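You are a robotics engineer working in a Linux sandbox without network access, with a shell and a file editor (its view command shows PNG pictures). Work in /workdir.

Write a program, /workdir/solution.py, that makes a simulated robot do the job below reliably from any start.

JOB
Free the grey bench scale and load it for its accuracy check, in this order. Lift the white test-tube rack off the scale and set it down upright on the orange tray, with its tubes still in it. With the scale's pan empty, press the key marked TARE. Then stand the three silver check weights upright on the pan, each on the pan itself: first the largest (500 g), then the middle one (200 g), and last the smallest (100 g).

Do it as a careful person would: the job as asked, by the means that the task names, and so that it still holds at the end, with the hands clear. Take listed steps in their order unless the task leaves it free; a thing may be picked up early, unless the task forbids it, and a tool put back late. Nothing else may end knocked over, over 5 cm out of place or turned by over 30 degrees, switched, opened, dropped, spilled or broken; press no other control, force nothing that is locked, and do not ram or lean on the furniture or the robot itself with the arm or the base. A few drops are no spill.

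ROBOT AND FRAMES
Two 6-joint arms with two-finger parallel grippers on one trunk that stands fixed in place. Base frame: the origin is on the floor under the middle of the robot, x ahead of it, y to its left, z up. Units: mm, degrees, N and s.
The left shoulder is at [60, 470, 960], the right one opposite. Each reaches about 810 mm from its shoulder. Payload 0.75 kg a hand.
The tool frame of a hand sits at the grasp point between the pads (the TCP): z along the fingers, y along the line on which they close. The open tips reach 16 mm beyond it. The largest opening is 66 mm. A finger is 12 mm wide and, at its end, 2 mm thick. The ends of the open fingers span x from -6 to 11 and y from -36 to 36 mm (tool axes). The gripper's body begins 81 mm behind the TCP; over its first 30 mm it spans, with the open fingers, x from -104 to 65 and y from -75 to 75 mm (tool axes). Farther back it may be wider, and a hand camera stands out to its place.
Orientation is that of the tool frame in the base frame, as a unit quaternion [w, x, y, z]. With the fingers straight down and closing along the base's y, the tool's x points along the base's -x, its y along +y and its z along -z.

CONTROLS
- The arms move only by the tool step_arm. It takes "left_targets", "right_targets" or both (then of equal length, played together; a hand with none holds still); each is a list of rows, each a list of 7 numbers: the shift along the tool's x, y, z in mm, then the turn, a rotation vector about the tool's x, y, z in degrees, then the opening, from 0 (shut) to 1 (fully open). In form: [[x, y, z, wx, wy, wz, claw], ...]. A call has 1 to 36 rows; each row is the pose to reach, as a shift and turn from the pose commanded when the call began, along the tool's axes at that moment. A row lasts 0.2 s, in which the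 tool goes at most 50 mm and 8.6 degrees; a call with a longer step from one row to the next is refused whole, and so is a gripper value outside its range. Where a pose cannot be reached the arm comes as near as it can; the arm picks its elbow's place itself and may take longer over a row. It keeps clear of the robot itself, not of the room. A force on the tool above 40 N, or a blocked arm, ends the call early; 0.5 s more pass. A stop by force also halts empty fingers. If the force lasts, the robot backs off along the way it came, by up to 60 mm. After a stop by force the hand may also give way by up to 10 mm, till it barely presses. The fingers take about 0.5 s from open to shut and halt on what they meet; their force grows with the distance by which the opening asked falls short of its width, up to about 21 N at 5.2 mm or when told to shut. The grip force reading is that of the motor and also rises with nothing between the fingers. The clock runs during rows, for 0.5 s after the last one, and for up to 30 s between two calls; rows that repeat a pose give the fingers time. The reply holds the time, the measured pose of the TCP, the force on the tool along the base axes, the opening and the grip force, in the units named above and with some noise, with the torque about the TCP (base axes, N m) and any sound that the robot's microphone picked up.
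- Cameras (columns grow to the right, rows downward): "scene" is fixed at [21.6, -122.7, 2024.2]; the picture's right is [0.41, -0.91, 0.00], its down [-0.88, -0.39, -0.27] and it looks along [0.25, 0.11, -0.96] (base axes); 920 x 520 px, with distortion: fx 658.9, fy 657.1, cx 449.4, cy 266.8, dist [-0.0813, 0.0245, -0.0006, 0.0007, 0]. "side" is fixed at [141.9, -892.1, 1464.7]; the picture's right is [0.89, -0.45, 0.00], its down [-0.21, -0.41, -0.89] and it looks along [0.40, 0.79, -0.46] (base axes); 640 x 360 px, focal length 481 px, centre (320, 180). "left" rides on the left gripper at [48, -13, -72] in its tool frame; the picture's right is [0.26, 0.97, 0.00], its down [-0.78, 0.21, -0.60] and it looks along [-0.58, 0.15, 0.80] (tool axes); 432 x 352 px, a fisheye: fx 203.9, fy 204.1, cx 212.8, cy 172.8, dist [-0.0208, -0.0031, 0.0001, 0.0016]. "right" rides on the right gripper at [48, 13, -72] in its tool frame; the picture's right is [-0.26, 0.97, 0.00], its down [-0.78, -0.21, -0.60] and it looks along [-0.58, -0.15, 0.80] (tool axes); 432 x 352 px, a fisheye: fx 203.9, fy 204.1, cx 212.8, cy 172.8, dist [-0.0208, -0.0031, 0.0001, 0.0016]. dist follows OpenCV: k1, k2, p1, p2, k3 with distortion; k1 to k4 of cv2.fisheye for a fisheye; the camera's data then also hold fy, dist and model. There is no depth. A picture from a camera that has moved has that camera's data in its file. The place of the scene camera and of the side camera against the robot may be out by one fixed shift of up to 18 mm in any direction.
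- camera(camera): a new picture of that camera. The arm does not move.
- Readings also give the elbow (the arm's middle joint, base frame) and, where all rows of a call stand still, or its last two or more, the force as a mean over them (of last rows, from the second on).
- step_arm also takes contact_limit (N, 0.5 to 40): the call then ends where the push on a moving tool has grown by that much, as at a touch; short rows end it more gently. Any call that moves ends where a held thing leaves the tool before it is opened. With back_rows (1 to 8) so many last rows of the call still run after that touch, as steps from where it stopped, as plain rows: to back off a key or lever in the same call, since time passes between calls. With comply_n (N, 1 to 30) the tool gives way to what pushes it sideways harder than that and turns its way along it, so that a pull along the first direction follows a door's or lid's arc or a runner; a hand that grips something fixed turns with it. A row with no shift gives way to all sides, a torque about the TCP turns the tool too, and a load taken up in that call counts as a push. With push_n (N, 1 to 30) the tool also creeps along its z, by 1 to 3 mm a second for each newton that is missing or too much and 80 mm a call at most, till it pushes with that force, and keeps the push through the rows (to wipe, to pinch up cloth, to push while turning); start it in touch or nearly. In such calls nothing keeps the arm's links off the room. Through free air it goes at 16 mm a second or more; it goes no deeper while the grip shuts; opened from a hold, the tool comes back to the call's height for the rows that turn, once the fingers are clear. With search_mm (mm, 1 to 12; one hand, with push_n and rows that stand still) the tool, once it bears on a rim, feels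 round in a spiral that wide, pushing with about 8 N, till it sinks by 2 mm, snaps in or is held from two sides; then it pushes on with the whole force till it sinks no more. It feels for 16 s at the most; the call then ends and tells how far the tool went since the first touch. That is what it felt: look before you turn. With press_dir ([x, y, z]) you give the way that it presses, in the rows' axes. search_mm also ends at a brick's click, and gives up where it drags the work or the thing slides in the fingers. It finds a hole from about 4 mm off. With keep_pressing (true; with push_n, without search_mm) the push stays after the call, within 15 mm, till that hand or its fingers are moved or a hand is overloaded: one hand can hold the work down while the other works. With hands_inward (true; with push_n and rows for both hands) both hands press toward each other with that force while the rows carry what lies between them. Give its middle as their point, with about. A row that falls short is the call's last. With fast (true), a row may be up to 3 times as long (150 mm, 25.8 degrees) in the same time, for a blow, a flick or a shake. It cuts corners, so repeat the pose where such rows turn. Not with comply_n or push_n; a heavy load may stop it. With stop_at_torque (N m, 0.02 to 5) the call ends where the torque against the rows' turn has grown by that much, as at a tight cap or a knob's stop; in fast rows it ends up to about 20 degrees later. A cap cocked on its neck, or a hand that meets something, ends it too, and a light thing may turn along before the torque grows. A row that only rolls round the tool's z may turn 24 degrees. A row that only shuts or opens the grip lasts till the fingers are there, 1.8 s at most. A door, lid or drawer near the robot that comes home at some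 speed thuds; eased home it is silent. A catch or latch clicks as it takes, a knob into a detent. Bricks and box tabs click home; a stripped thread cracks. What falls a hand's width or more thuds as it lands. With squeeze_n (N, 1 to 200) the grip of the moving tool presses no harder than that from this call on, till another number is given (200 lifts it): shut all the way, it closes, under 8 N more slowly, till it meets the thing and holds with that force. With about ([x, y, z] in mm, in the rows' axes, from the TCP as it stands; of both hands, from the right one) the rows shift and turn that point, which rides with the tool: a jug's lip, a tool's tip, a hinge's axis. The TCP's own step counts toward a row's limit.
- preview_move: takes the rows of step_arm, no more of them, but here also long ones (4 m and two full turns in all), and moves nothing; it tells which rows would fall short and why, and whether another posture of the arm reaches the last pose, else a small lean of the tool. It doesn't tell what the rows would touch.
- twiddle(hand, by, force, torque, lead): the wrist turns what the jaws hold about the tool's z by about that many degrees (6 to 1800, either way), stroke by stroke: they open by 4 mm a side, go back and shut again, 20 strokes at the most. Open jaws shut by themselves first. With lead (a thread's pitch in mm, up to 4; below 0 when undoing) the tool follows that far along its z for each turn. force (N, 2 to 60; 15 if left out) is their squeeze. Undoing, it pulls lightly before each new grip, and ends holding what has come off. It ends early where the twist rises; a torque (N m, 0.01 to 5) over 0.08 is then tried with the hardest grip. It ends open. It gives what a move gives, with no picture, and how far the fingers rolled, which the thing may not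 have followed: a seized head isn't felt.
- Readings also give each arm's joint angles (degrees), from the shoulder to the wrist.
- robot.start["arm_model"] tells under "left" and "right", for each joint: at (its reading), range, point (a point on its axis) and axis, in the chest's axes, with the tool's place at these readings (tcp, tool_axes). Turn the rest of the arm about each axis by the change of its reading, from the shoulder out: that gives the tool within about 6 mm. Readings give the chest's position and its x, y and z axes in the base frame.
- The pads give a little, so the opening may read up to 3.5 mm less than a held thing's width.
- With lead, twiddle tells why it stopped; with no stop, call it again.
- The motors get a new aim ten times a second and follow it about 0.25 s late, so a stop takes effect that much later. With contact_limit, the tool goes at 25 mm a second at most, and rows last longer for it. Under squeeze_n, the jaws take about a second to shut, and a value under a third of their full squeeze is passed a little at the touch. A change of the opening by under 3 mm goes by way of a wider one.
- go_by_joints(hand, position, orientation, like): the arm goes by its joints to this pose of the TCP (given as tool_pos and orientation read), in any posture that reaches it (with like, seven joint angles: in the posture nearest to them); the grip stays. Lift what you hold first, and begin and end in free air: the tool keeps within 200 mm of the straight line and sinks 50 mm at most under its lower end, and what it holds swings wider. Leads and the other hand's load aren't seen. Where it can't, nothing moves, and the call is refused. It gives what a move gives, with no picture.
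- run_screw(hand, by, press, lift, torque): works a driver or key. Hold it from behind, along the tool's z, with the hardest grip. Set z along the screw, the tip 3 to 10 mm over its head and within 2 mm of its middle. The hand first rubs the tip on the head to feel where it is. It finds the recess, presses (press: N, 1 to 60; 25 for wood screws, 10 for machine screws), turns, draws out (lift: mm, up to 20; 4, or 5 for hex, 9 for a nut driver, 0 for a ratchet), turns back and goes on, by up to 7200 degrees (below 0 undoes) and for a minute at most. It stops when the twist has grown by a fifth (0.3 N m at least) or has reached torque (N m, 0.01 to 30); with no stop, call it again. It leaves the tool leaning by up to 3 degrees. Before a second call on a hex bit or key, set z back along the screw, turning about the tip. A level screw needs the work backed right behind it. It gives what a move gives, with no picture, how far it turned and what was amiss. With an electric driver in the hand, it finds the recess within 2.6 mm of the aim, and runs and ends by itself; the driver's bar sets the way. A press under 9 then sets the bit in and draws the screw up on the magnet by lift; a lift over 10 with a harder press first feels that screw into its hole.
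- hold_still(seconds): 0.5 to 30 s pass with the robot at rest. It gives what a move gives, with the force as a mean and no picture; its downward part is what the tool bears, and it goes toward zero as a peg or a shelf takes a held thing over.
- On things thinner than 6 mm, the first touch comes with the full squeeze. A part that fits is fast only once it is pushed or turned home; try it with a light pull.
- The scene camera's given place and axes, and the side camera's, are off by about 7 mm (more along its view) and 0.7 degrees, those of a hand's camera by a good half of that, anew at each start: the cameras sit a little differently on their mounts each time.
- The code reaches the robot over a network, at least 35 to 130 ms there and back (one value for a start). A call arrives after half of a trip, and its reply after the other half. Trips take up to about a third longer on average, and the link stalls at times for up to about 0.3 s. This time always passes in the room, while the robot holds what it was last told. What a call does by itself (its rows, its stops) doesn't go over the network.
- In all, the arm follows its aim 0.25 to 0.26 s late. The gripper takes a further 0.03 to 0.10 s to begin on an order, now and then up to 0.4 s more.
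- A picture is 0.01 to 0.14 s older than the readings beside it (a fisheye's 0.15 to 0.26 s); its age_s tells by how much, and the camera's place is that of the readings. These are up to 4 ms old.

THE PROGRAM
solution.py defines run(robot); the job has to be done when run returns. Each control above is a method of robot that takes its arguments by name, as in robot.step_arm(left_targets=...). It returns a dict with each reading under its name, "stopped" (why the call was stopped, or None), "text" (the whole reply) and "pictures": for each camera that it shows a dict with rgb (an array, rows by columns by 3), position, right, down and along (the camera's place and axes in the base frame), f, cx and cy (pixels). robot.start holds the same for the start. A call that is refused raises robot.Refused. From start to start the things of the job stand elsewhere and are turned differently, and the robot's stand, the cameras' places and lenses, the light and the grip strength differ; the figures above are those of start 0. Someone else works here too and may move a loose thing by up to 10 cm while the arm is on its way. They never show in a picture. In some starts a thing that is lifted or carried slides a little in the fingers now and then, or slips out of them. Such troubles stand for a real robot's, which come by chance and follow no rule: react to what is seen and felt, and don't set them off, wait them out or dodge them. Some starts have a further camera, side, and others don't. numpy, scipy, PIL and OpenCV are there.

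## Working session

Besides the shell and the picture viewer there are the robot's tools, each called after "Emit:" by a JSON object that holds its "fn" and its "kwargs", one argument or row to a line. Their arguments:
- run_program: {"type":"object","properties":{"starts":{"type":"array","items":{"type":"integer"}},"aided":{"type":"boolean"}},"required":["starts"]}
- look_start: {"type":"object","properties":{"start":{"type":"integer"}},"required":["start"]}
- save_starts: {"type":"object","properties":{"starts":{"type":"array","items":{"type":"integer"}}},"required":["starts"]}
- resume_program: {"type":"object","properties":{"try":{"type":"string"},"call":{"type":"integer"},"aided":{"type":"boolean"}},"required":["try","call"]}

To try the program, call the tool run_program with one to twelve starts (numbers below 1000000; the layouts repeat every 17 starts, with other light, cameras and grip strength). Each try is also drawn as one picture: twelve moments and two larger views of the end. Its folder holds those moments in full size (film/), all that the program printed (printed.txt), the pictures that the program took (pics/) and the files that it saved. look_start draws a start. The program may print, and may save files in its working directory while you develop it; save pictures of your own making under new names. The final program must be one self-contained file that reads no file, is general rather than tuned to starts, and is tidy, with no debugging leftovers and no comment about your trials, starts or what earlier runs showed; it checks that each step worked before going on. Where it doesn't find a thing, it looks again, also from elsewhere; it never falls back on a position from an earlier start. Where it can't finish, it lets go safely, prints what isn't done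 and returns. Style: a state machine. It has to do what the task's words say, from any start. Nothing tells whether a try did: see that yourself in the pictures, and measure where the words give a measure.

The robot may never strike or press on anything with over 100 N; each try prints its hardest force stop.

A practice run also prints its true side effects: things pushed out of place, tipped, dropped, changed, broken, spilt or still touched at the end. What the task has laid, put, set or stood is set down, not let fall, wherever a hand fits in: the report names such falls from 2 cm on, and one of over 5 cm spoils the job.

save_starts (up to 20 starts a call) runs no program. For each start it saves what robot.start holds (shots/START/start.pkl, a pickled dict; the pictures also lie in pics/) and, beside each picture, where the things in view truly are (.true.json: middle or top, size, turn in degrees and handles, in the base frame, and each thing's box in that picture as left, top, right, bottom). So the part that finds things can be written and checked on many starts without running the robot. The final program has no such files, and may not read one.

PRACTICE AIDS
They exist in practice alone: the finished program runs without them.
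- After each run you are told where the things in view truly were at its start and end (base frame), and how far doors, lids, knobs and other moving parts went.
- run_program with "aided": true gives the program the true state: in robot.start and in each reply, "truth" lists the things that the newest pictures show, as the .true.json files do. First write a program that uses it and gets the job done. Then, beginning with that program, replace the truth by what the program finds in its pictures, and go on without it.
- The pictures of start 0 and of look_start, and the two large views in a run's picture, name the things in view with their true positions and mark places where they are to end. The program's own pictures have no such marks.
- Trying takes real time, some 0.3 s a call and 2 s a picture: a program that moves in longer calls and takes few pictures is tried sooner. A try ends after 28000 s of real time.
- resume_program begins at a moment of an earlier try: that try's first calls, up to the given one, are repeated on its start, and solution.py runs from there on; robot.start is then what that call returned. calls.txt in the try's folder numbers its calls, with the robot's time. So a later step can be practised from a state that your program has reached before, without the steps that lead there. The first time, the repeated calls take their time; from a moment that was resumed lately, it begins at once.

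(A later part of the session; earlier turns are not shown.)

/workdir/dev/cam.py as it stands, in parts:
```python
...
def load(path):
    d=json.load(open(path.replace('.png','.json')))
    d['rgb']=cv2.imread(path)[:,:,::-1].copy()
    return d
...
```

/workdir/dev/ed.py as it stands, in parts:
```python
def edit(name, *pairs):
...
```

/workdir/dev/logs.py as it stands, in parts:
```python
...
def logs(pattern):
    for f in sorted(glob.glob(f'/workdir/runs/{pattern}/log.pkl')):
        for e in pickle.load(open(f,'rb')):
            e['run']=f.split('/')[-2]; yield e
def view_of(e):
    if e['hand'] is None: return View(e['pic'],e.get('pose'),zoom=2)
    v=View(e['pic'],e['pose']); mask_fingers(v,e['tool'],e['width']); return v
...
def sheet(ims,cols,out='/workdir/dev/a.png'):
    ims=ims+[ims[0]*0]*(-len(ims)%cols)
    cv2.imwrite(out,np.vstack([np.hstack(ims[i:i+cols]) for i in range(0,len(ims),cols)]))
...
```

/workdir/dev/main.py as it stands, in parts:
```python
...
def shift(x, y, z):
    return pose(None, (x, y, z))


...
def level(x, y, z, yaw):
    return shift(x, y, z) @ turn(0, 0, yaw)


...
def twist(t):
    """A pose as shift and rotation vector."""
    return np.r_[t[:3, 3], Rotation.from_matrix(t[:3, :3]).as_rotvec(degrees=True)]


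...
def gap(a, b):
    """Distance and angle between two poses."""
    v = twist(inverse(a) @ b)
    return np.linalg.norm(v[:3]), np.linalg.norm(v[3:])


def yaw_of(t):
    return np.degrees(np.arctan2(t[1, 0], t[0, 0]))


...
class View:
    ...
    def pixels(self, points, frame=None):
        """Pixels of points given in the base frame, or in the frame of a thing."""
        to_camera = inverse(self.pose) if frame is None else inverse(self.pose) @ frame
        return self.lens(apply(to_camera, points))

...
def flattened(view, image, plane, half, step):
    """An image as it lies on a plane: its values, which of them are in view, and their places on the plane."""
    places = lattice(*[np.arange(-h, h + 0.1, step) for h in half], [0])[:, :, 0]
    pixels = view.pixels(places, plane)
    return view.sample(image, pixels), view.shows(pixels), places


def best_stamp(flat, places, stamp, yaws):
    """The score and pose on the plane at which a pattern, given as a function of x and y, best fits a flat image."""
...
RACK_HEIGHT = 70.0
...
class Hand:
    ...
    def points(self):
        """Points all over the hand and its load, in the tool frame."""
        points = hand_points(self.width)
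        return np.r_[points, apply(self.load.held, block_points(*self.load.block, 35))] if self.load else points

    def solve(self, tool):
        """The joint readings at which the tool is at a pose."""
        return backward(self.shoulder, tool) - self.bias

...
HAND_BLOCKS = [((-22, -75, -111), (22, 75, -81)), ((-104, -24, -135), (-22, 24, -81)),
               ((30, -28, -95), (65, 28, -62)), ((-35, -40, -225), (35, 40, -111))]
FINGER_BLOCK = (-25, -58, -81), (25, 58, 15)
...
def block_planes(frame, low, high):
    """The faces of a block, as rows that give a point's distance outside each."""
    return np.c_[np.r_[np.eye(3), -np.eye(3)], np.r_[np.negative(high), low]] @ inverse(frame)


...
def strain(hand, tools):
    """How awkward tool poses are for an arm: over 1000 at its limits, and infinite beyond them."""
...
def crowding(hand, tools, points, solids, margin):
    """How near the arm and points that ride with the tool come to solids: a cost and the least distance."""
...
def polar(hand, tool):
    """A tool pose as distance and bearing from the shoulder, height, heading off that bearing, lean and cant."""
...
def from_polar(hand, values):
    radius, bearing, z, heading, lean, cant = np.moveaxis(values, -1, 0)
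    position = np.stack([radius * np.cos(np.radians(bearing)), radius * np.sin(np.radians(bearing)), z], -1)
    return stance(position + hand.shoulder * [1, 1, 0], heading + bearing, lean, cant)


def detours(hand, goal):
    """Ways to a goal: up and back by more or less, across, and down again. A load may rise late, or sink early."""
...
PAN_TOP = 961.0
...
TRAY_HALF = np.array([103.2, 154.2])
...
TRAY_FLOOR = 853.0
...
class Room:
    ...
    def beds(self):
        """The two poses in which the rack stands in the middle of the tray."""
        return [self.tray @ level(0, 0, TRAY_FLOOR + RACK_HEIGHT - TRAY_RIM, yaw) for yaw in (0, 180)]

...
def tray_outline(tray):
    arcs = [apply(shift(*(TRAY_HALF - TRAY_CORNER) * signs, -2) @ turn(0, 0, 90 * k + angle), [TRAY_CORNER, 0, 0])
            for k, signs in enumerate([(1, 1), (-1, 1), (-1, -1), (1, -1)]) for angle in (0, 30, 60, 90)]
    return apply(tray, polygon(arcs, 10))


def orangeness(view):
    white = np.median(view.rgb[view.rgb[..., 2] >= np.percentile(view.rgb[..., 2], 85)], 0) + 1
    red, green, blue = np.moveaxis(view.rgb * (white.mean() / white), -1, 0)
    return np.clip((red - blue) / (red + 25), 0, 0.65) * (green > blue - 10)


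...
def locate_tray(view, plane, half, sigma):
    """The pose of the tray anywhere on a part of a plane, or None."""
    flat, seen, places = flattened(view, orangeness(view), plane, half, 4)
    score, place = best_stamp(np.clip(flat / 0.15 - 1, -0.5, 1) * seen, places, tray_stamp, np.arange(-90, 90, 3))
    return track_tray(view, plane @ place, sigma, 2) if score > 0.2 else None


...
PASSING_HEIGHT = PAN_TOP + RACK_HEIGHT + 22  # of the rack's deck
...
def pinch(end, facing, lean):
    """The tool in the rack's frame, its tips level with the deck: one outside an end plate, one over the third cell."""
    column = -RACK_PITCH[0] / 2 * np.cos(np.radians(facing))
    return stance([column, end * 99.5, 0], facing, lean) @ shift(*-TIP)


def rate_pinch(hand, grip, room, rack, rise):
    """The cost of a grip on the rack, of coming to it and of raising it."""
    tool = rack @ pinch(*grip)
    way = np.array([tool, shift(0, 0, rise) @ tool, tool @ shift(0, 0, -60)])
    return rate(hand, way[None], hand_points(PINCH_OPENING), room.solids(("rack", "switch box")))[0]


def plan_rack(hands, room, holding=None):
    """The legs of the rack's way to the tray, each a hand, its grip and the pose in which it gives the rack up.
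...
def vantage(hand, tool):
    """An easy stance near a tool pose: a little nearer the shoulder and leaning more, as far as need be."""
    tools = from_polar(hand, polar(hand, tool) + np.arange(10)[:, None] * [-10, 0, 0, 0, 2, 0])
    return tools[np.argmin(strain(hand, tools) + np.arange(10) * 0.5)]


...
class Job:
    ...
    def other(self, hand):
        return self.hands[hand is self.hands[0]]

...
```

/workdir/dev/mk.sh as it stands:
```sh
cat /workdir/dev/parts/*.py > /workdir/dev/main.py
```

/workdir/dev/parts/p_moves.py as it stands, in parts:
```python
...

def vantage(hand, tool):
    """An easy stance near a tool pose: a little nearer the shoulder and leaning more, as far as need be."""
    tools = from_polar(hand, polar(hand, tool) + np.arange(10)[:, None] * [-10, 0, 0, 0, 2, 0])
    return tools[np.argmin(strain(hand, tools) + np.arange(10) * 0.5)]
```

```bash
cd /workdir; cat dev/parts/d_arm.py dev/parts/e_hand.py dev/logs.py dev/ed.py dev/wrap.py
```

```text
# ---------------------------------------------------------------- the arms
# Joints: waist, shoulder, elbow, forearm roll, wrist pitch, hand roll, all counted as on the right arm.

UPPER_ARM = np.array([60.0, 0.0, 300.0])
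FOREARM = 300.0
HAND_LENGTH = 200.0
JOINT_RANGE = np.array([[-175, 175], [-104, 70], [2, 178], [-175, 175], [-105, 126], [-175, 175]])
JOINT_FRICTION = np.array([0.2, 0.9, 0.55, 0.15, 0.25, 0.2])  # how far a moving joint trails its command
JOINT_SAG = np.array([0.0, 1.0, 0.3, 0.0, 0.0, 0.0])


def about(axis, angles):
    """Rotation matrices about a coordinate axis, for an array of angles."""
    c, s = np.cos(np.radians(angles)), np.sin(np.radians(angles))
    i, j = (axis + 1) % 3, (axis + 2) % 3
    r = np.zeros(np.shape(angles) + (3, 3))
    r[..., axis, axis], r[..., i, i], r[..., j, j], r[..., j, i], r[..., i, j] = 1, c, c, s, -s
    return r


def forward(shoulder, q):
    """Tool poses, elbows and wrists for an array of joint angles."""
    upper = about(2, q[..., 0]) @ about(1, q[..., 1])
    fore = upper @ about(1, q[..., 2])
    elbow = shoulder + upper @ UPPER_ARM
    wrist = elbow + FOREARM * fore[..., 2]
    tool = np.tile(np.eye(4), q.shape[:-1] + (1, 1))
    tool[..., :3, :3] = fore @ about(2, q[..., 3]) @ about(1, q[..., 4]) @ about(2, q[..., 5])
    tool[..., :3, 3] = wrist + HAND_LENGTH * tool[..., :3, 2]
    return tool, elbow, wrist


def backward(shoulder, tool):
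    """Joint angles, with the elbow up and the wrist bent forward, for an array of tool poses; NaN out of reach."""
    wrist = tool[..., :3, 3] - HAND_LENGTH * tool[..., :3, 2] - shoulder
    out, span, upper = np.hypot(wrist[..., 0], wrist[..., 1]), np.linalg.norm(wrist, axis=-1), np.linalg.norm(UPPER_ARM)
    slope = np.arctan2(out, wrist[..., 2])
    with np.errstate(invalid="ignore"):
        lift = slope - np.arccos((upper ** 2 + span ** 2 - FOREARM ** 2) / (2 * upper * span))
        drop = slope + np.arccos((FOREARM ** 2 + span ** 2 - upper ** 2) / (2 * FOREARM * span))
    waist, lift = np.arctan2(wrist[..., 1], wrist[..., 0]), lift - np.arctan2(UPPER_ARM[0], UPPER_ARM[2])
    m = np.swapaxes(about(2, np.degrees(waist)) @ about(1, np.degrees(drop)), -1, -2) @ tool[..., :3, :3]
    return np.degrees(np.stack([waist, lift, drop - lift, np.arctan2(m[..., 1, 2], m[..., 0, 2]),
                                np.arccos(np.clip(m[..., 2, 2], -1, 1)), np.arctan2(m[..., 2, 1], -m[..., 2, 0])], -1))


def reading_pose(reply, name):
    w, x, y, z = reply[name + "_orientation"]
    return pose(Rotation.from_quat([x, y, z, w]).as_matrix(), reply[name + "_tool_pos"])


STAGE = 60.0  # how far a load is carried between checks of the grip


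class Trouble(Exception):
    """A step did not work."""


class Link:
    """The robot, the newest readings that it gave, and the sounds that it has heard."""

    def __init__(self, robot):
        self.robot, self.readings, self.sounds = robot, robot.start, ""

    def step(self, name, rows):
        """Plays rows on one arm; tells why they were stopped, if they were."""
        try:
            self.readings = self.robot.step_arm(**{name + "_targets": rows})
        except self.robot.Refused as refusal:
            raise Trouble(f"a move of the {name} hand was refused: {refusal}") from refusal
        self.sounds += str(self.readings.get("heard") or "")
        return self.readings["stopped"]

    def picture(self, camera):
        return self.robot.camera(camera=camera)["pictures"][camera]


@dataclass
class Load:
    """What a hand holds."""

    name: str
    block: tuple  # two corners of the block that it fills
    held: np.ndarray  # its pose in the tool frame
    refuge: np.ndarray  # a pose in which it can be put down if all else fails
    troubles: int = 0


class Hand:
    """One arm with its gripper and camera. Its poses are the readings, corrected by what it has seen."""

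    def __init__(self, link, name):
        self.link, self.name = link, name
        start = link.robot.start
        self.base = np.add(start["chest position"], start["arm_model"][name]["point"][1])
        self.shoulder = self.base  # where the arm stands as the scene camera has it
        self.bias = np.zeros(6)  # true joint angles less their readings
        self.sightings = {}
        self.glance = None  # the joints at the last picture
        self.load = None
        self.opening = FULL_OPENING  # how far the fingers were last opened
        self.aim, self.claw, self.sag = self.joints, 1.0, JOINT_SAG
        self.stated_mount = inverse(reading_pose(start, name)) @ View(start["pictures"][name]).pose
        self.mount, self.mount_quality = calibrate_mount(start["pictures"][name], self.stated_mount, self.width)

    @property
    def joints(self):
        mirror = np.array([-1, 1, 1, -1, 1, -1]) if self.name == "left" else 1
        coarse = np.delete(self.link.readings[self.name + "_joint angles"], 2) * mirror
        fine = backward(self.base, reading_pose(self.link.readings, self.name))
        return fine if np.abs(fine - coarse).max() < 2 else coarse

    @property
    def width(self):
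        return self.link.readings[self.name + "_grip_width"]

    @property
    def tool(self):
        return forward(self.shoulder, self.joints + self.bias)[0]

    def points(self):
        """Points all over the hand and its load, in the tool frame."""
        points = hand_points(self.width)
        return np.r_[points, apply(self.load.held, block_points(*self.load.block, 35))] if self.load else points

    def solve(self, tool):
        """The joint readings at which the tool is at a pose."""
        return backward(self.shoulder, tool) - self.bias

    def send(self, aims, claws):
        """Plays joint aims as rows."""
        while len(aims):
            steps = inverse(forward(self.base, self.aim)[0]) @ forward(self.base, np.array(aims[:36]))[0]
            rows = [[*map(float, twist(step)), float(claw)] for step, claw in zip(steps, claws)]
            rows = list(itertools.takewhile(lambda row: np.linalg.norm(row[3:6]) < 160, rows))
            stopped = self.link.step(self.name, rows)
            self.aim, self.claw = aims[len(rows) - 1], rows[-1][6]
            aims, claws = aims[len(rows):], claws[len(rows):]
            if stopped or np.abs(self.joints - self.aim).max() > 6:
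                self.aim = self.joints - self.sag
                raise Trouble(f"the {self.name} hand {stopped or 'fell short'}")

    def follow(self, tools, speed):
        """Moves through tool poses at so many mm a second, leading each joint by its friction and sag."""
        path = np.vstack([self.joints, self.solve(tools)])
        if np.isnan(path).any():
            raise Trouble(f"the {self.name} hand cannot reach that far")
        trail = path[0] - self.aim
        self.sag = np.clip(self.sag, trail - 1.3 * JOINT_FRICTION, trail + 1.3 * JOINT_FRICTION)
        low, high = np.minimum(trail, self.sag - JOINT_FRICTION), np.maximum(trail, self.sag + JOINT_FRICTION)
        lengths = [max(distance, 6.5 * angle) + 1e-6 for distance, angle in map(gap, [self.tool, *tools], tools)]
        way = np.r_[0, np.cumsum(lengths)]
        phase = np.linspace(0, 1, int(way[-1] * 1.5 / (0.2 * speed)) + 2)
        eased = way[-1] * phase ** 2 * (3 - 2 * phase)
        path = np.stack([np.interp(eased, way, column) for column in path.T], 1)
        aims = []
        for last, q in zip(path, path[1:]):
            trail = np.clip(trail - 1.2 * (q - last), low, high)
            aims.append(np.clip(q - trail, *(JOINT_RANGE + [1, -1]).T))
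        self.send(aims + aims[-1:], [self.claw] * len(path))

    def carry(self, tools, speed):
        """Follows tool poses in short stages, and halts if the load slips."""
        width = self.width
        way = np.cumsum([gap(a, b)[0] for a, b in zip([self.tool, *tools], tools)]) // STAGE
        for stage in np.unique(way):
            self.follow(tools[way == stage], speed)
            if abs(self.width - width) > 3:
                raise Trouble(f"the load of the {self.name} hand slipped")

    def move(self, goal, speed=100):
        """Moves straight to a pose."""
        here = self.tool
        step = twist(inverse(here) @ goal)
        count = int(max(np.linalg.norm(step[:3]) / 10, np.linalg.norm(step[3:]) / 3)) + 1
        self.follow(np.array([here @ untwist(step * k / count) for k in range(1, count + 1)]), speed)

    def settle(self, goal, tolerance=1.0, speed=60):
        """Moves to a pose and corrects what the soft joints leave over."""
        for _ in range(6):
            self.move(goal, speed)
            distance, angle = gap(self.tool, goal)
            if distance < tolerance and angle < tolerance:
                break

    def grip(self, opening, rows=3):
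        """Opens or shuts the fingers to so many mm."""
        self.opening = opening or self.opening
        if self.claw == opening / FULL_OPENING:
            return
        claws = np.linspace(self.claw, opening / FULL_OPENING, rows + 1)[1:]
        self.send([self.aim] * (rows + 2), [*claws, claws[-1], claws[-1]])

    def feel(self, direction, reach):
        """Creeps along a direction till the hand stays behind; tells whether it did within reach."""
        for _ in range(int(reach / 3)):
            before = self.tool
            self.move(shift(*3 * np.array(direction)) @ before, 20)
            if (self.tool - before)[:3, 3] @ direction < 1.2:
                return True
        return False

    def look(self, zoom=1):
        picture = self.link.picture(self.name)
        if self.mount_quality < 0.95 and self.claw > 0.5:
            mount, quality = calibrate_mount(picture, self.stated_mount, self.width)
            if quality > self.mount_quality:
                self.mount, self.mount_quality = mount, quality
        self.glance = self.joints
        view = View(picture, self.tool @ self.mount, zoom)
        mask_fingers(view, self.tool, self.width)
        return view

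    def hide_in(self, view):
        """Marks what lies behind this hand as out of another camera's view."""
        for block in (*HAND_BLOCKS, FINGER_BLOCK):
            view.hide(block_points(*block), self.tool, 5 if view.fisheye else 8)

    def learn(self, name, seen, known, spread):
        """Corrects the readings from a thing in the last picture whose pose is known to a spread; gives its pose after that."""
        relative = inverse(forward(self.shoulder, self.glance + self.bias)[0]) @ seen
        sightings = self.sightings | {name: (self.glance, relative, inverse(known), np.array(spread))}

        def misfit(v):
            shoulder = self.base + [*v[6:], 0]
            errors = [twist(reference @ forward(shoulder, joints + v[:6])[0] @ thing) / sigma
                      for joints, thing, reference, sigma in sightings.values()]
            astray = forward(self.base, self.glance + v[:6])[0] - forward(self.base, self.glance)[0]
            return np.concatenate(errors + [v / [1.5, 0.8, 0.8, 3, 2.5, 4, 15, 15], astray[:3, 3] / 7])

        fit = least_squares(misfit, np.r_[self.bias, (self.shoulder - self.base)[:2]], loss="soft_l1", f_scale=2)
        if np.abs(fit.fun).max() > 12:
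            raise Trouble(f"what the {self.name} hand sees does not agree with its readings")
        self.sightings, self.bias, self.shoulder = sightings, fit.x[:6], self.base + [*fit.x[6:], 0]
        return forward(self.shoulder, self.glance + self.bias)[0] @ relative
import sys,pickle,glob; sys.path.insert(0,'/workdir/dev')
from main import *
np.set_printoptions(precision=1,suppress=True,linewidth=200)
def logs(pattern):
    for f in sorted(glob.glob(f'/workdir/runs/{pattern}/log.pkl')):
        for e in pickle.load(open(f,'rb')):
            e['run']=f.split('/')[-2]; yield e
def view_of(e):
    if e['hand'] is None: return View(e['pic'],e.get('pose'),zoom=2)
    v=View(e['pic'],e['pose']); mask_fingers(v,e['tool'],e['width']); return v
def crop(v,c,half,k):
    g=lattice(np.arange(-half[1],half[1],1/k)+c[1],np.arange(-half[0],half[0],1/k)+c[0])[...,::-1]
    return cv2.remap(v.rgb,g.astype(np.float32),None,cv2.INTER_CUBIC).clip(0,255).astype(np.uint8)[:,:,::-1].copy()
def draw(im,px,c,half,k,col=(0,0,255),r=1):
    for p in px.reshape(-1,2): cv2.circle(im,tuple(int(a) for a in np.round((p-c+half)*k)),r,col,-1)
def sheet(ims,cols,out='/workdir/dev/a.png'):
    ims=ims+[ims[0]*0]*(-len(ims)%cols)
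    cv2.imwrite(out,np.vstack([np.hstack(ims[i:i+cols]) for i in range(0,len(ims),cols)]))
def show(run,ns,cols=4,w=432):
    ims=[]
    for e in logs(run):
        if e['n'] in ns or e['tag'] in ns:
            im=e['pic']['rgb'][:,:,::-1]
            if e['hand'] is None:
                v=view_of(e); P=e['truth'].get('scale pan'); c=v.pixels(np.array(P['top'])-[0,0,60]) if P else np.array([920,520]); im=crop(v,c,(432,352),.5)
            im=im.copy(); cv2.putText(im,f"{e['n']} {e['tag']}",(4,16),0,.5,(0,255,255),1); ims.append(cv2.resize(im,(w,w*352//432)))
    sheet(ims,min(cols,len(ims)))
def steps(run): return pickle.load(open(f'/workdir/runs/{run}/steps.pkl','rb'))
def edit(name, *pairs):
    p='/workdir/dev/parts/'+name; s=open(p).read()
    for a,b in pairs:
        if isinstance(a,tuple):
            i=s.index(a[0]); j=s.index(a[1],i) if a[1] else len(s); s=s[:i]+b+s[j:]
        else:
            assert s.count(a)==1,(name,a,s.count(a)); s=s.replace(a,b)
    open(p,'w').write(s)
"""dev wrapper: runs main.Job unchanged, logging pictures (and truth, when aided) for offline study"""
import sys,pickle,time,traceback; sys.path.insert(0,'/workdir/dev')
import main
from main import *
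LOG=[]; TH={}; N=[0]; STATE=['']; STEPS=[]
def note(rep):
    for t in rep.get('truth') or []: TH[t['name']]=t
import json,os,copy
CFG=json.load(open('/workdir/dev/cfg.json')); JOB=[None]; SNAP={}
def sabotage(s,k):
    """dev only: lets the load go part way through a carry"""
    job=JOB[0]; (key,rows),=k.items(); h=job.holder
    todo=CFG.get('drop',{})
    if h is None or STATE[0] not in('carry_weight','carry_rack') or len(rows)<9: return
    name=h.load.name+('_'+h.name if h.load.name=='rack' else '')
    if name not in todo: return
    f=todo.pop(name)
    if f<0: f=np.random.default_rng(int(abs(sum(s.start['left_joint angles'])+sum(s.start['right_tool_pos']))*100)+len(name)+int(-f)).uniform(.2,.75)
    i=int(len(rows)*f); print('  sabotage',name,'call',N[0]+1,'row',i,'of',len(rows))
    for r in rows[i:i+2]: r[6]=min(1,(h.width+9)/66)
class Rob:
    def __init__(s,r): s.r=r; s.start=r.start; s.Refused=r.Refused; note(r.start)
    def step_arm(s,**k):
        sabotage(s,k)
        r=s.r.step_arm(**k); N[0]+=1
        STEPS.append(dict(n=N[0],state=STATE[0],**{a:b for a,b in r.items() if a not in('pictures','truth')}))
        if r.get('heard') and STATE[0]!='press_tare': print('  !',N[0],STATE[0],r['heard'])
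        if 'short' in r['text'] or 'would meet' in r['text']: print('  !',N[0],STATE[0],[l[:110] for l in r['text'].split('\n') if 'short' in l or 'would meet' in l][:1])
        return r
    def camera(s,**k):
        r=s.r.camera(**k); N[0]+=1; note(r); s.pic=r['pictures'][k['camera']]; return r
class Old:
    def __init__(s,r): s.start=pickle.load(open('/workdir/shots/0/start.pkl','rb'))
def snap(job,name):
    rb=job.link.robot; job.link.robot=None; bd=job.backdrop
    if bd is not None:
        job.backdrop=copy.copy(bd); job.backdrop.rgb=job.backdrop.clear=None; job.backdrop.grey=bd.grey.astype(np.uint8)
    SNAP[N[0]]=(name,pickle.dumps(job)); job.link.robot=rb; job.backdrop=bd
def run(robot):
    rb=Rob(robot); first=None
    if CFG.get('resume'):
        run_,n=CFG['resume']; first,blob=pickle.load(open(f'/workdir/runs/{run_}/snap.pkl','rb'))[n]
        job=pickle.loads(blob); job.link.robot=rb; N[0]=n
        if 'left_tool_pos' in robot.start: job.link.readings=robot.start
        rb.start=job.link.readings
        for k,v in vars(Job(Old(run_))).items():
            if k not in vars(job): setattr(job,k,v)
    else: job=Job(rb); pickle.dump(robot.start,open('start.pkl','wb'))
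    JOB[0]=job
    import copy
    def entry(**k): LOG.append(dict(tag=STATE[0],pic=rb.pic,truth=dict(TH),n=N[0],room=copy.deepcopy(vars(job.room)),**k))
    look=Hand.look; scene=Job.scene_view
    def look2(h,*a,**k):
        v=look(h,*a,**k); entry(hand=h.name,pose=v.pose,tool=h.tool,width=h.width,load=copy.deepcopy(h.load and vars(h.load)),bias=h.bias.copy(),shoulder=h.shoulder.copy()); return v
    learn=Hand.learn; ls=main.least_squares
    def learn2(h,name,*a):
        def ls2(*a,**k): r=ls(*a,**k); MIS.append((name,round(float(np.abs(r.fun).max()),1))); return r
        main.least_squares=ls2
        try: return learn(h,name,*a)
        finally: main.least_squares=ls
    Hand.learn=learn2; MIS=[]
    def scene2(j):
        v=scene(j); entry(hand=None,pose=v.pose); return v
    Hand.look=look2; Job.scene_view=scene2; trace=[]
    def wrap_state(name):
        f=getattr(Job,name)
        def g(j):
            STATE[0]=name; snap(j,name); trace.append(f'{name}@{N[0]}')
            try: return f(j)
            except Trouble: print(f'[{N[0]}]',end=' '); raise
            except ValueError: print(traceback.format_exc()[-600:]); raise
        g.__name__=name; setattr(Job,name,g); return name,f
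    old=[wrap_state(n) for n in dir(Job) if n in ('survey find_weights take_rack carry_rack pass_rack set_rack find_tray press_tare take_weight carry_weight set_weight recover start_over').split()]
    try:
        if first:
            sv=Job.survey; once=[getattr(job,first)]
            def survey(): del job.survey; return once[0]
            job.survey=survey
        job.run()
    except Exception: print(traceback.format_exc()[-900:])
    finally:
        Hand.look=look; Job.scene_view=scene; Hand.learn=learn
        for n,f in old: setattr(Job,n,f)
    print('calls',N[0]); open('trace.txt','w').write(' '.join(trace)+'\n'+str(MIS))
    pickle.dump(SNAP,open('snap.pkl','wb')); pickle.dump(LOG,open('log.pkl','wb')); pickle.dump(STEPS,open('steps.pkl','wb'))
```

```bash
cd /workdir; cat runs/021_start55/printed.txt; cat runs/021_start55/trace.txt; cat > dev/t_55.py <<'E'
from logs import *
snap=pickle.load(open('/workdir/runs/021_start55/snap.pkl','rb'))
print({k:v[0] for k,v in snap.items()})
name,blob=snap[48]; job=pickle.loads(blob)
class R: pass
hand,grip,ref=job.goal
print(hand.name,grip)
room=job.room
print('front',room.front,'pan',room.pan[:3,3],'rack',room.rack[:3,3],yaw_of(room.rack))
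tool=pinch(*grip)
goal=vantage(hand, shift(0, 0, 30) @ room.rack @ tool @ shift(20, 0, -60))
print('here',polar(hand,hand.tool),'goal',polar(hand,goal),'strain',strain(hand,goal), hand.solve(goal))
solids=room.solids((None,))
oth=job.other(hand)
solids += [block_planes(oth.tool, *block) for block in (*HAND_BLOCKS, FINGER_BLOCK)]
pts=hand.points()
for i,s in enumerate(solids): print(i,crowding(hand,np.array([hand.tool,goal]),pts,[s],50)[1])
ways=detours(hand,goal)
st=strain(hand,ways)
print(st.mean(1)[:30])
print(hand.shoulder,hand.bias)
E
cd dev; python t_55.py
```

```text
[49] pass_rack: no free way for the left hand
[54] pass_rack: no free way for the left hand
[59] pass_rack: no free way for the left hand
[64] pass_rack: no free way for the left hand
The scale is tared and loaded.
calls 314
survey@0 find_weights@3 take_rack@4 take_rack@10 take_rack@12 carry_rack@39 carry_rack@47 pass_rack@48 recover@49 carry_rack@52 pass_rack@53 recover@54 carry_rack@57 pass_rack@58 recover@59 carry_rack@62 pass_rack@63 recover@64 start_over@65 survey@86 find_weights@87 take_rack@88 carry_rack@113 carry_rack@121 pass_rack@122 carry_rack@157 set_rack@162 survey@186 find_weights@190 press_tare@191 survey@204 find_weights@207 take_weight@208 carry_weight@227 set_weight@232 survey@240 find_weights@243 take_weight@244 carry_weight@259 set_weight@268 survey@278 find_weights@281 take_weight@282 carry_weight@295 set_weight@301 survey@310 find_weights@313
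[('tray', 1.0), ('scale', 1.2), ('rack 62', 1.8), ('rack 25', 1.9), ('rack 62', 1.9), ('rack 25', 1.9), ('rack 62', 2.6), ('rack 25', 2.0), ('key', 1.9), ('large', 2.0), ('middle', 2.0), ('small', 2.0)]{0: 'survey', 3: 'find_weights', 4: 'take_rack', 10: 'take_rack', 12: 'take_rack', 39: 'carry_rack', 47: 'carry_rack', 48: 'pass_rack', 49: 'recover', 52: 'carry_rack', 53: 'pass_rack', 54: 'recover', 57: 'carry_rack', 58: 'pass_rack', 59: 'recover', 62: 'carry_rack', 63: 'pass_rack', 64: 'recover', 65: 'start_over', 86: 'survey', 87: 'find_weights', 88: 'take_rack', 113: 'carry_rack', 121: 'carry_rack', 122: 'pass_rack', 157: 'carry_rack', 162: 'set_rack', 186: 'survey', 190: 'find_weights', 191: 'press_tare', 204: 'survey', 207: 'find_weights', 208: 'take_weight', 227: 'carry_weight', 232: 'set_weight', 240: 'survey', 243: 'find_weights', 244: 'take_weight', 259: 'carry_weight', 268: 'set_weight', 278: 'survey', 281: 'find_weights', 282: 'take_weight', 295: 'carry_weight', 301: 'set_weight', 310: 'survey', 313: 'find_weights'}
left (1, 180, 0)
front 279.9527364926473 pan [ 460.  -333.9  961. ] rack [ 341.3    9.9 1055. ] -0.36947904031751927
here [ 281.7   83.8 1173.6    0.2   15.6   -2.8] goal [ 477.6  -47.3 1160.9 -133.1    0.2   -0.3] strain inf [-47.5   nan   nan   nan   nan   nan]
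0 [250.3 249.4]
1 [526.3 237.6]
2 [496.3 207.6]
3 [590.2 245.6]
4 [597.2 245.1]
5 [279.9 273.3]
6 [272.9  35. ]
7 [931.7 558.1]
8 [987.6 614.1]
9 [552.  255.2]
10 [419.9  58.2]
11 [470.9  98.2]
12 [466.9  94.5]
13 [454.9  82.2]
14 [436.9  75.6]
[inf inf inf inf inf inf inf inf inf inf inf inf inf inf inf inf inf inf inf inf inf inf inf inf inf inf inf inf inf inf]
[ 44.9 459.8 960. ] [ 0.2 -0.2 -0.1 -1.6  0.3 -0.1]
```

```bash
cd /workdir/dev; cat > t_55b.py <<'E'
from logs import *
import time
snap=pickle.load(open('/workdir/runs/021_start55/snap.pkl','rb'))
name,blob=snap[47]; job=pickle.loads(blob); room=job.room
t=time.time(); legs=plan_rack(job.hands,room,(job.holder,job.pinch)); print(time.time()-t,[(l[0].name,l[1],l[2][:3,3],yaw_of(l[2])) for l in legs])
print('tray',room.tray[:3,3],yaw_of(room.tray))
hand=job.hands[0]
for g in itertools.product((1,),(0,180),(0,7,14,21)):
    print(g,round(rate_pinch(hand,g,room,room.rack,0),1),[round(rate_pinch(hand,g,room,b,60),1) for b in room.beds()])
def vantage2(hand, tool):
    values=polar(hand, tool)
    tools = from_polar(hand, values + np.arange(10)[:, None] * [-10, 0, 0, 0, 2*np.sign(90-abs(values[3])), 0])
    return tools[np.argmin(strain(hand, tools) + np.arange(10) * 0.5)]
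rng=np.random.default_rng(0); n=b1=b2=0
for i in range(6000):
    rack=level(rng.uniform(330,650),rng.uniform(-200,600),rng.choice([PASSING_HEIGHT,PAN_TOP+RACK_HEIGHT,TRAY_FLOOR+RACK_HEIGHT]),rng.uniform(-180,180))
    g=(rng.choice([-1,1]),rng.choice([0,180]),rng.choice([0,7,14,21]))
    tool=rack@pinch(*g)
    if strain(hand,np.array([tool,tool@shift(0,0,-60)])).max()<1000:
        n+=1; s=shift(0,0,30)@tool@shift(20,0,-60)
        a,b=strain(hand,vantage(hand,s)),strain(hand,vantage2(hand,s))
        b1+=a>1000; b2+=b>1000
        if b>1000: print(polar(hand,s),a,b)
print(n,b1,b2)
E
python t_55b.py | tail -40
```

```text
1.1155667304992676 [('right', (-1, 0, 14), array([ 340.,   10., 1053.]), np.float64(0.0)), ('left', (1, 180, 0), array([495.8, 106. , 923. ]), np.float64(99.62406661506444))]
tray [495.8 106.  869. ] -80.37593338493556
(1, 0, 0) inf [np.float64(inf), np.float64(3.4)]
(1, 0, 7) inf [np.float64(inf), np.float64(6.6)]
(1, 0, 14) inf [np.float64(inf), np.float64(inf)]
(1, 0, 21) inf [np.float64(inf), np.float64(inf)]
(1, 180, 0) inf [np.float64(inf), np.float64(1.4)]
(1, 180, 7) inf [np.float64(inf), np.float64(0.3)]
(1, 180, 14) inf [np.float64(inf), np.float64(0.1)]
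(1, 180, 21) inf [np.float64(inf), np.float64(0.2)]
2018 103 0
```

```bash
cd /workdir/dev; python - <<'E'
from ed import edit
edit('p_moves.py',(('def vantage(',None),'''def vantage(hand, tool):
    """An easy stance near a tool pose: a little nearer the shoulder and leaning away from it, as far as need be."""
    values = polar(hand, tool)
    step = [-10, 0, 0, 0, 2 if abs(values[3]) < 90 else -2, 0]
    tools = from_polar(hand, values + np.outer(np.arange(10), step))
    return tools[np.argmin(strain(hand, tools) + np.arange(10) * 0.5)]
'''))
E
sh mk.sh; cat ../runs/021_start53/printed.txt; cat ../runs/021_start53/trace.txt; cat parts/o_find.py
```

```text
[7] take_rack: the tray is no longer where it was
[203] carry_weight: the right hand stopped in row 5 (right hand): the held thing left the tool; the commanded pose is now the measured one
The scale is tared and loaded.
calls 252
survey@0 find_weights@3 take_rack@4 recover@7 survey@7 find_weights@8 take_rack@9 take_rack@13 take_rack@16 carry_rack@36 carry_rack@42 pass_rack@43 carry_rack@76 set_rack@83 survey@104 find_weights@107 press_tare@108 survey@123 find_weights@126 take_weight@127 carry_weight@141 set_weight@148 survey@154 find_weights@158 take_weight@159 carry_weight@168 set_weight@178 survey@186 find_weights@190 take_weight@191 carry_weight@202 recover@203 survey@205 find_weights@209 take_weight@210 carry_weight@229 set_weight@237 survey@247 find_weights@251
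[('tray', 1.2), ('scale', 1.3), ('rack 62', 1.5), ('rack 25', 1.5), ('rack 62', 1.2), ('rack 25', 1.5), ('key', 1.5), ('large', 1.5), ('middle', 1.5), ('small', 1.5), ('small', 1.5)]

# ---------------------------------------------------------------- finding the tray
# Its frame lies in the middle of its rim, with y along its length.

TRAY_CORNER = 20.0


def tray_outline(tray):
    arcs = [apply(shift(*(TRAY_HALF - TRAY_CORNER) * signs, -2) @ turn(0, 0, 90 * k + angle), [TRAY_CORNER, 0, 0])
            for k, signs in enumerate([(1, 1), (-1, 1), (-1, -1), (1, -1)]) for angle in (0, 30, 60, 90)]
    return apply(tray, polygon(arcs, 10))


def orangeness(view):
    white = np.median(view.rgb[view.rgb[..., 2] >= np.percentile(view.rgb[..., 2], 85)], 0) + 1
    red, green, blue = np.moveaxis(view.rgb * (white.mean() / white), -1, 0)
    return np.clip((red - blue) / (red + 25), 0, 0.65) * (green > blue - 10)


def track_tray(view, guess, sigma, needed):
    """The pose of the tray near a guess, or None. So many of its two directions have to show, and all in view to agree."""
    edges = Edges(view, orangeness(view), 0.015)
    tray = edges.refine(tray_outline, guess, sigma, [14, 7, 3])
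    runs = np.abs(unit(np.diff(tray_outline(np.eye(4)), axis=1)[:, 0]))
    agreement, share = np.transpose([edges.match(tray_outline(tray)[runs[:, axis] > 0.5]) for axis in (0, 1)])
    return tray if (agreement > 0.25).sum() >= max(needed, (share > 0.04).sum()) else None


def tray_stamp(x, y):
    outside = np.maximum(x - TRAY_HALF[0], y - TRAY_HALF[1])
    return np.select([outside < -24, outside < 0, outside < 20], [0.2, 1, -1])


def locate_tray(view, plane, half, sigma):
    """The pose of the tray anywhere on a part of a plane, or None."""
    flat, seen, places = flattened(view, orangeness(view), plane, half, 4)
    score, place = best_stamp(np.clip(flat / 0.15 - 1, -0.5, 1) * seen, places, tray_stamp, np.arange(-90, 90, 3))
    return track_tray(view, plane @ place, sigma, 2) if score > 0.2 else None


# ---------------------------------------------------------------- finding the scale
# It is known by the panel with its keys. Its frame lies in the middle of the pan's top.

PANEL = np.concatenate([rectangle(-16, 64.3, -49.8, 195, -2.5, 12),  # the label
                        rectangle(-9, 9, -20, 20, 0, 7)[:, ::-1],  # TARE
                        rectangle(-9, 9, 123, 164, 0, 8)[:, ::-1],  # ON/OFF
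                        rectangle(22.5, 65, 7.5, 136.5, -1, 12)[:, ::-1],  # the display
                        rectangle(65.5, 76.7, 10, 134.5, -1.5, 12)])  # the lamps


def panel_outline(key):
    return apply(key, PANEL)


def panel_guesses(view, plane, half, depth):
    """Sets of poses of the TARE key: one for each spot that has its teal, or the green of the middle lamp."""
    red, green, blue = np.moveaxis(view.rgb, -1, 0)
    for hue, mark in ((np.minimum(green, blue) - red, np.zeros(3)), (green - np.maximum(red, blue), np.array([71, 72, -1.5]))):
        marks = moved(plane, KEY[:3, :3] @ mark)
        flat, seen, places = flattened(view, hue / (green + 15), marks, half, 2)
        tint = ndimage.gaussian_filter(flat * seen, 4)
        peaks = np.flatnonzero((tint == ndimage.maximum_filter(tint, 15)) & (tint > 0.03))
        turned = np.array([turn(0, 0, yaw) @ pose(KEY[:3, :3]) @ shift(*-mark) for yaw in np.arange(-30, 31, 2)])
        for spot in apply(marks, places.reshape(-1, 3)[peaks[np.argsort(-tint.flat[peaks])[:20]]]):
            nearer = np.arange(-2 * depth, 2 * depth + 1, 5)[:, None] * unit(spot - view.pose[:3, 3])
            shifts = lattice([-4, 0, 4], np.arange(-9, 10, 3), [0]).reshape(-1, 1, 3) + nearer
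            yield moved(turned[:, None], spot + shifts.reshape(-1, 3)).reshape(-1, 4, 4)


def locate_scale(view, plane, half, sigma):
    """The pose of the scale whose TARE key lies near a plane, or None."""
    edges, rough, found = Edges(view, np.sqrt(view.grey), 0.1), [], [(0.3, None)]
    for keys in panel_guesses(view, plane, half, sigma[2]):
        scores = np.multiply(*edges.match(carried(keys, PANEL[::2])))
        rough.append((scores.max(), keys[scores.argmax()]))
    for _, key in sorted(rough, key=lambda f: -f[0])[:4]:
        key = edges.refine(panel_outline, key, sigma, [6, 4, 2.5, 2])
        agreement, share = edges.match(panel_outline(key))
        found.append((agreement * np.sqrt(share), key @ inverse(KEY)))
    return max(found, key=lambda f: f[0])[1]


def locate_front(view, pan):
    """The x of the bench's front edge, the last long line before the pan at which the picture brightens; or None."""
    line, places = rectangle(0, 1, -600, 600, 0, 15)[-80:], pan[0, 3] + np.arange(-340, -120)
    frames = np.array([[level(x, pan[1, 3], BENCH, yaw) for yaw in np.linspace(-1.5, 1.5, 13)] for x in places])
    agreement = Edges(view, np.sqrt(view.grey), 0.4).match(carried(frames, line))[0].max(1)
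    return max(places[(agreement == ndimage.maximum_filter1d(agreement, 15)) & (agreement > 0.23)], default=None)


# ---------------------------------------------------------------- finding the weights
# The frame of a weight lies in the middle of its foot, with z along its axis.

SHOULDER, KNOB = 0.755, 0.935  # as shares of its height


def weight_outline(size, frames, eye):
    """The lines that a weight shows from an eye, for an array of its poses; hidden pieces have no length."""
    diameter, height = WEIGHTS[size]
    foot, axis = frames[..., None, :3, 3], frames[..., None, :3, 2]
    above = ((eye - foot) * axis).sum(-1, keepdims=True)
    aside = eye - foot - above * axis
    out, away = unit(aside), np.linalg.norm(aside, axis=-1, keepdims=True) + 1e-6
    across = np.cross(axis, out)

    def line(radius, z, angles):
        points = foot + height * z * axis + diameter * radius * (np.cos(angles) * out + np.sin(angles) * across)
        return np.stack([points[..., :-1, :], points[..., 1:, :]], -2)

    def past_disc(pieces, radius, z):
        middles, centre = pieces.mean(-2), foot + height * z * axis
        share = ((centre - middles) * axis).sum(-1, keepdims=True) / (((eye - middles) * axis).sum(-1, keepdims=True) + 1e-6)
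        hidden = (share[..., 0] > 0) & (np.linalg.norm(middles + share * (eye - middles) - centre, axis=-1) < radius * diameter)
        pieces[hidden] = middles[hidden][:, None]
        return pieces

    limb, span = np.arccos(np.minimum(diameter / 2 / away, 1)), np.linspace(-1, 1, 17)[:, None]
    sides = [line(0.5, np.linspace(0.02, 0.7, 7)[:, None], side * limb) for side in (-1, 1)]
    sole = line(0.5, 0, span * np.where(above < 0, np.pi, limb))
    shoulder = line(0.485, SHOULDER, span * np.where(above > SHOULDER * height, np.pi, limb))
    slope = np.arctan((0.37 * diameter - away * np.cos(span * np.pi)) / (above - KNOB * height + 1e-6))  # of its rounded rim
    knob = line(0.287 + 0.085 * np.cos(slope), KNOB + 0.045 * np.sin(slope), span * np.pi)
    return np.concatenate([*sides, sole, past_disc(shoulder, 0.4, KNOB), past_disc(knob, 0.52, SHOULDER)], -3)


def rate_weight(edges, size, frames):
    """How well each of many poses of a weight is borne out by the edges."""
    scores = []
    for chunk in np.array_split(frames, len(frames) // 500 + 1):
        agreement, share = edges.match(weight_outline(size, chunk, edges.view.pose[:3, 3]))
        scores.append(agreement * np.sqrt(share))
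    return np.concatenate(scores)


def weight_candidates(edges, size, frames, spread, count):
    """The scores and refined poses of the best few of many poses of a weight, each at another place.

    The spread tells how unsure they are along the bench, in height and in tilt."""
    along, up, tilt = spread
    diameter, height = WEIGHTS[size]

    def outline(frame):
        return weight_outline(size, frame, edges.view.pose[:3, 3])

    def explained(frame):
        """The length of edge that a pose accounts for, which tells at which end the knob is."""
        return (edges.match(outline(frame))[0] - 0.15) * edges.project(outline(frame))[2].sum()

    busy = cv2.blur(np.linalg.norm(edges.field, axis=-1), (9, 9))
    frames = frames[edges.view.sample(busy, edges.view.pixels(carried(frames, np.array([0, 0, 0.8 * height])))) > 0.12]
    middles, scores, found = carried(frames, np.array([0, 0, height / 2])), rate_weight(edges, size, frames), []
    while len(found) < count and scores.max(initial=0) > 0:
        best = scores.argmax()
        near = np.linalg.norm(middles - middles[best], axis=1) < diameter
        reversed_scores = scores * near * (frames[:, :3, 2] @ frames[best, :3, 2] < -0.9)
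        starts = frames[[best, reversed_scores.argmax()] if reversed_scores.max() > 0 else [best]]
        sigma = [along, along, up, tilt, tilt, 0.01] if stands(starts[0]) else [up, along, along, 5, tilt, 0.01]
        frame = max((edges.refine(outline, start, sigma, [3, 2]) for start in starts), key=explained)
        found.append((rate_weight(edges, size, frame[None])[0], frame))
        scores[near] = 0
    return found


def weight_edges(view):
    return Edges(view, np.sqrt(view.grey), 0.05, signed=False)


def locate_weight(view, size, guess, reach, least):
    """The pose of a weight in a hand's picture, or None if no weight or one of another size is there."""
    edges, steps = weight_edges(view), np.arange(-reach, reach + 0.1, 1.5)
    guesses = guess[None] if stands(guess) else turned_about(size, guess, np.add.outer([0, 180], range(-14, 15, 7)).flat)
    frames = moved(guesses[:, None], lattice(steps, steps, [-4, 0, 4]).reshape(-1, 3)).reshape(-1, 4, 4)
    score, found = max(weight_candidates(edges, size, frames, (3, 2, 1.5), 2) + [(least, None)], key=lambda f: f[0])
    if found is None:
        return None
    frames = frames[np.linalg.norm((frames - found)[:, :2, 3], axis=1) < 20]
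    rivals = [rate_weight(edges, other, frames).max(initial=0) for other in WEIGHTS if other != size]
    return found if score > max(rivals) else None


def sight_weights(view, frames, misses):
    """The weights seen from afar, by size; frames holds each one's possible poses, and misses the places tried in vain."""
    edges, options = weight_edges(view), []
    for size in frames:
        options.append([(0.34 if view.fisheye else 0.25, size, None)])
        for score, place in weight_candidates(edges, size, frames[size], (2, 0.1, 0.1), 6):
            tried = sum(name == size and gap(place, other)[0] < 15 for name, other in misses)
            options[-1].append((score - 0.08 * tried, size, place))

    def apart(a, b):
        first, second = (unit(apply(place, [0, 0, 0.6 * WEIGHTS[size][1]]) - view.pose[:3, 3]) for _, size, place in (a, b))
        return np.linalg.norm(first - second) * gap(view.pose, a[2])[0] > 0.45 * (WEIGHTS[a[1]][0] + WEIGHTS[b[1]][0])

    for choice in sorted(itertools.product(*options), key=lambda choice: -sum(option[0] for option in choice)):
        seen = [option for option in choice if option[2] is not None]
        if all(apart(a, b) for a, b in itertools.combinations(seen, 2)):
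            return {size: place for _, size, place in seen}
```

```bash
cd /workdir/dev; cat > t_53.py <<'E'
from logs import *
L=[e for e in logs('021_start53') if e['n']<=13]
for e in L: print(e['n'],e['tag'],e['hand'],None if e['room']['tray'] is None else (e['room']['tray'][:3,3],round(yaw_of(e['room']['tray']),1)),e['room']['front'])
print([ (k,v.get('middle'),v.get('turn')) for k,v in L[0]['truth'].items() if 'tray' in k])
ims=[]
for e in L:
    if e['hand'] and e['tag']=='take_rack':
        v=view_of(e); known=e['room']['tray']
        t=locate_tray(v, known, TRAY_HALF + 70, [10, 10, 10, 4, 4, 4])
        flat, seen, places = flattened(v, orangeness(v), known, TRAY_HALF+70, 4)
        score, place = best_stamp(np.clip(flat / 0.15 - 1, -0.5, 1) * seen, places, tray_stamp, np.arange(-90, 90, 3))
        print(e['n'],score,twist(place),None if t is None else gap(t,known))
        im=cv2.resize(e['pic']['rgb'][:,:,::-1],None,fx=2,fy=2)
        for p in v.pixels(tray_outline(known)).reshape(-1,2): cv2.circle(im,(int(p[0]*2),int(p[1]*2)),1,(255,0,0),-1)
        for p in v.pixels(tray_outline(known@place)).reshape(-1,2): cv2.circle(im,(int(p[0]*2),int(p[1]*2)),1,(0,255,0),-1)
        ims.append(im)
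sheet(ims,2)
E
python t_53.py
```

```text
3 survey None None None
4 find_weights None (array([472.8, 179. , 869. ]), np.float64(-85.7)) 193.19431681336857
6 take_rack left (array([472.8, 179. , 869. ]), np.float64(-85.7)) 193.19431681336857
8 survey None (array([472.8, 179. , 869. ]), np.float64(-85.7)) 193.19431681336857
9 find_weights None (array([472.8, 179. , 869. ]), np.float64(-85.7)) 193.19431681336857
11 take_rack left (array([472.8, 179. , 869. ]), np.float64(-85.7)) 193.19431681336857
13 take_rack None (array([472.8, 179. , 869. ]), np.float64(-85.7)) 193.19431681336857
[('orange tray', None, None)]
6 0.53370166 [18.8 39.8  0.   0.   0.   3. ] None
11 0.51941997 [18.8 -0.2  0.   0.   0.   0. ] (np.float64(16.29459439959567), np.float64(5.341790475315699))
```

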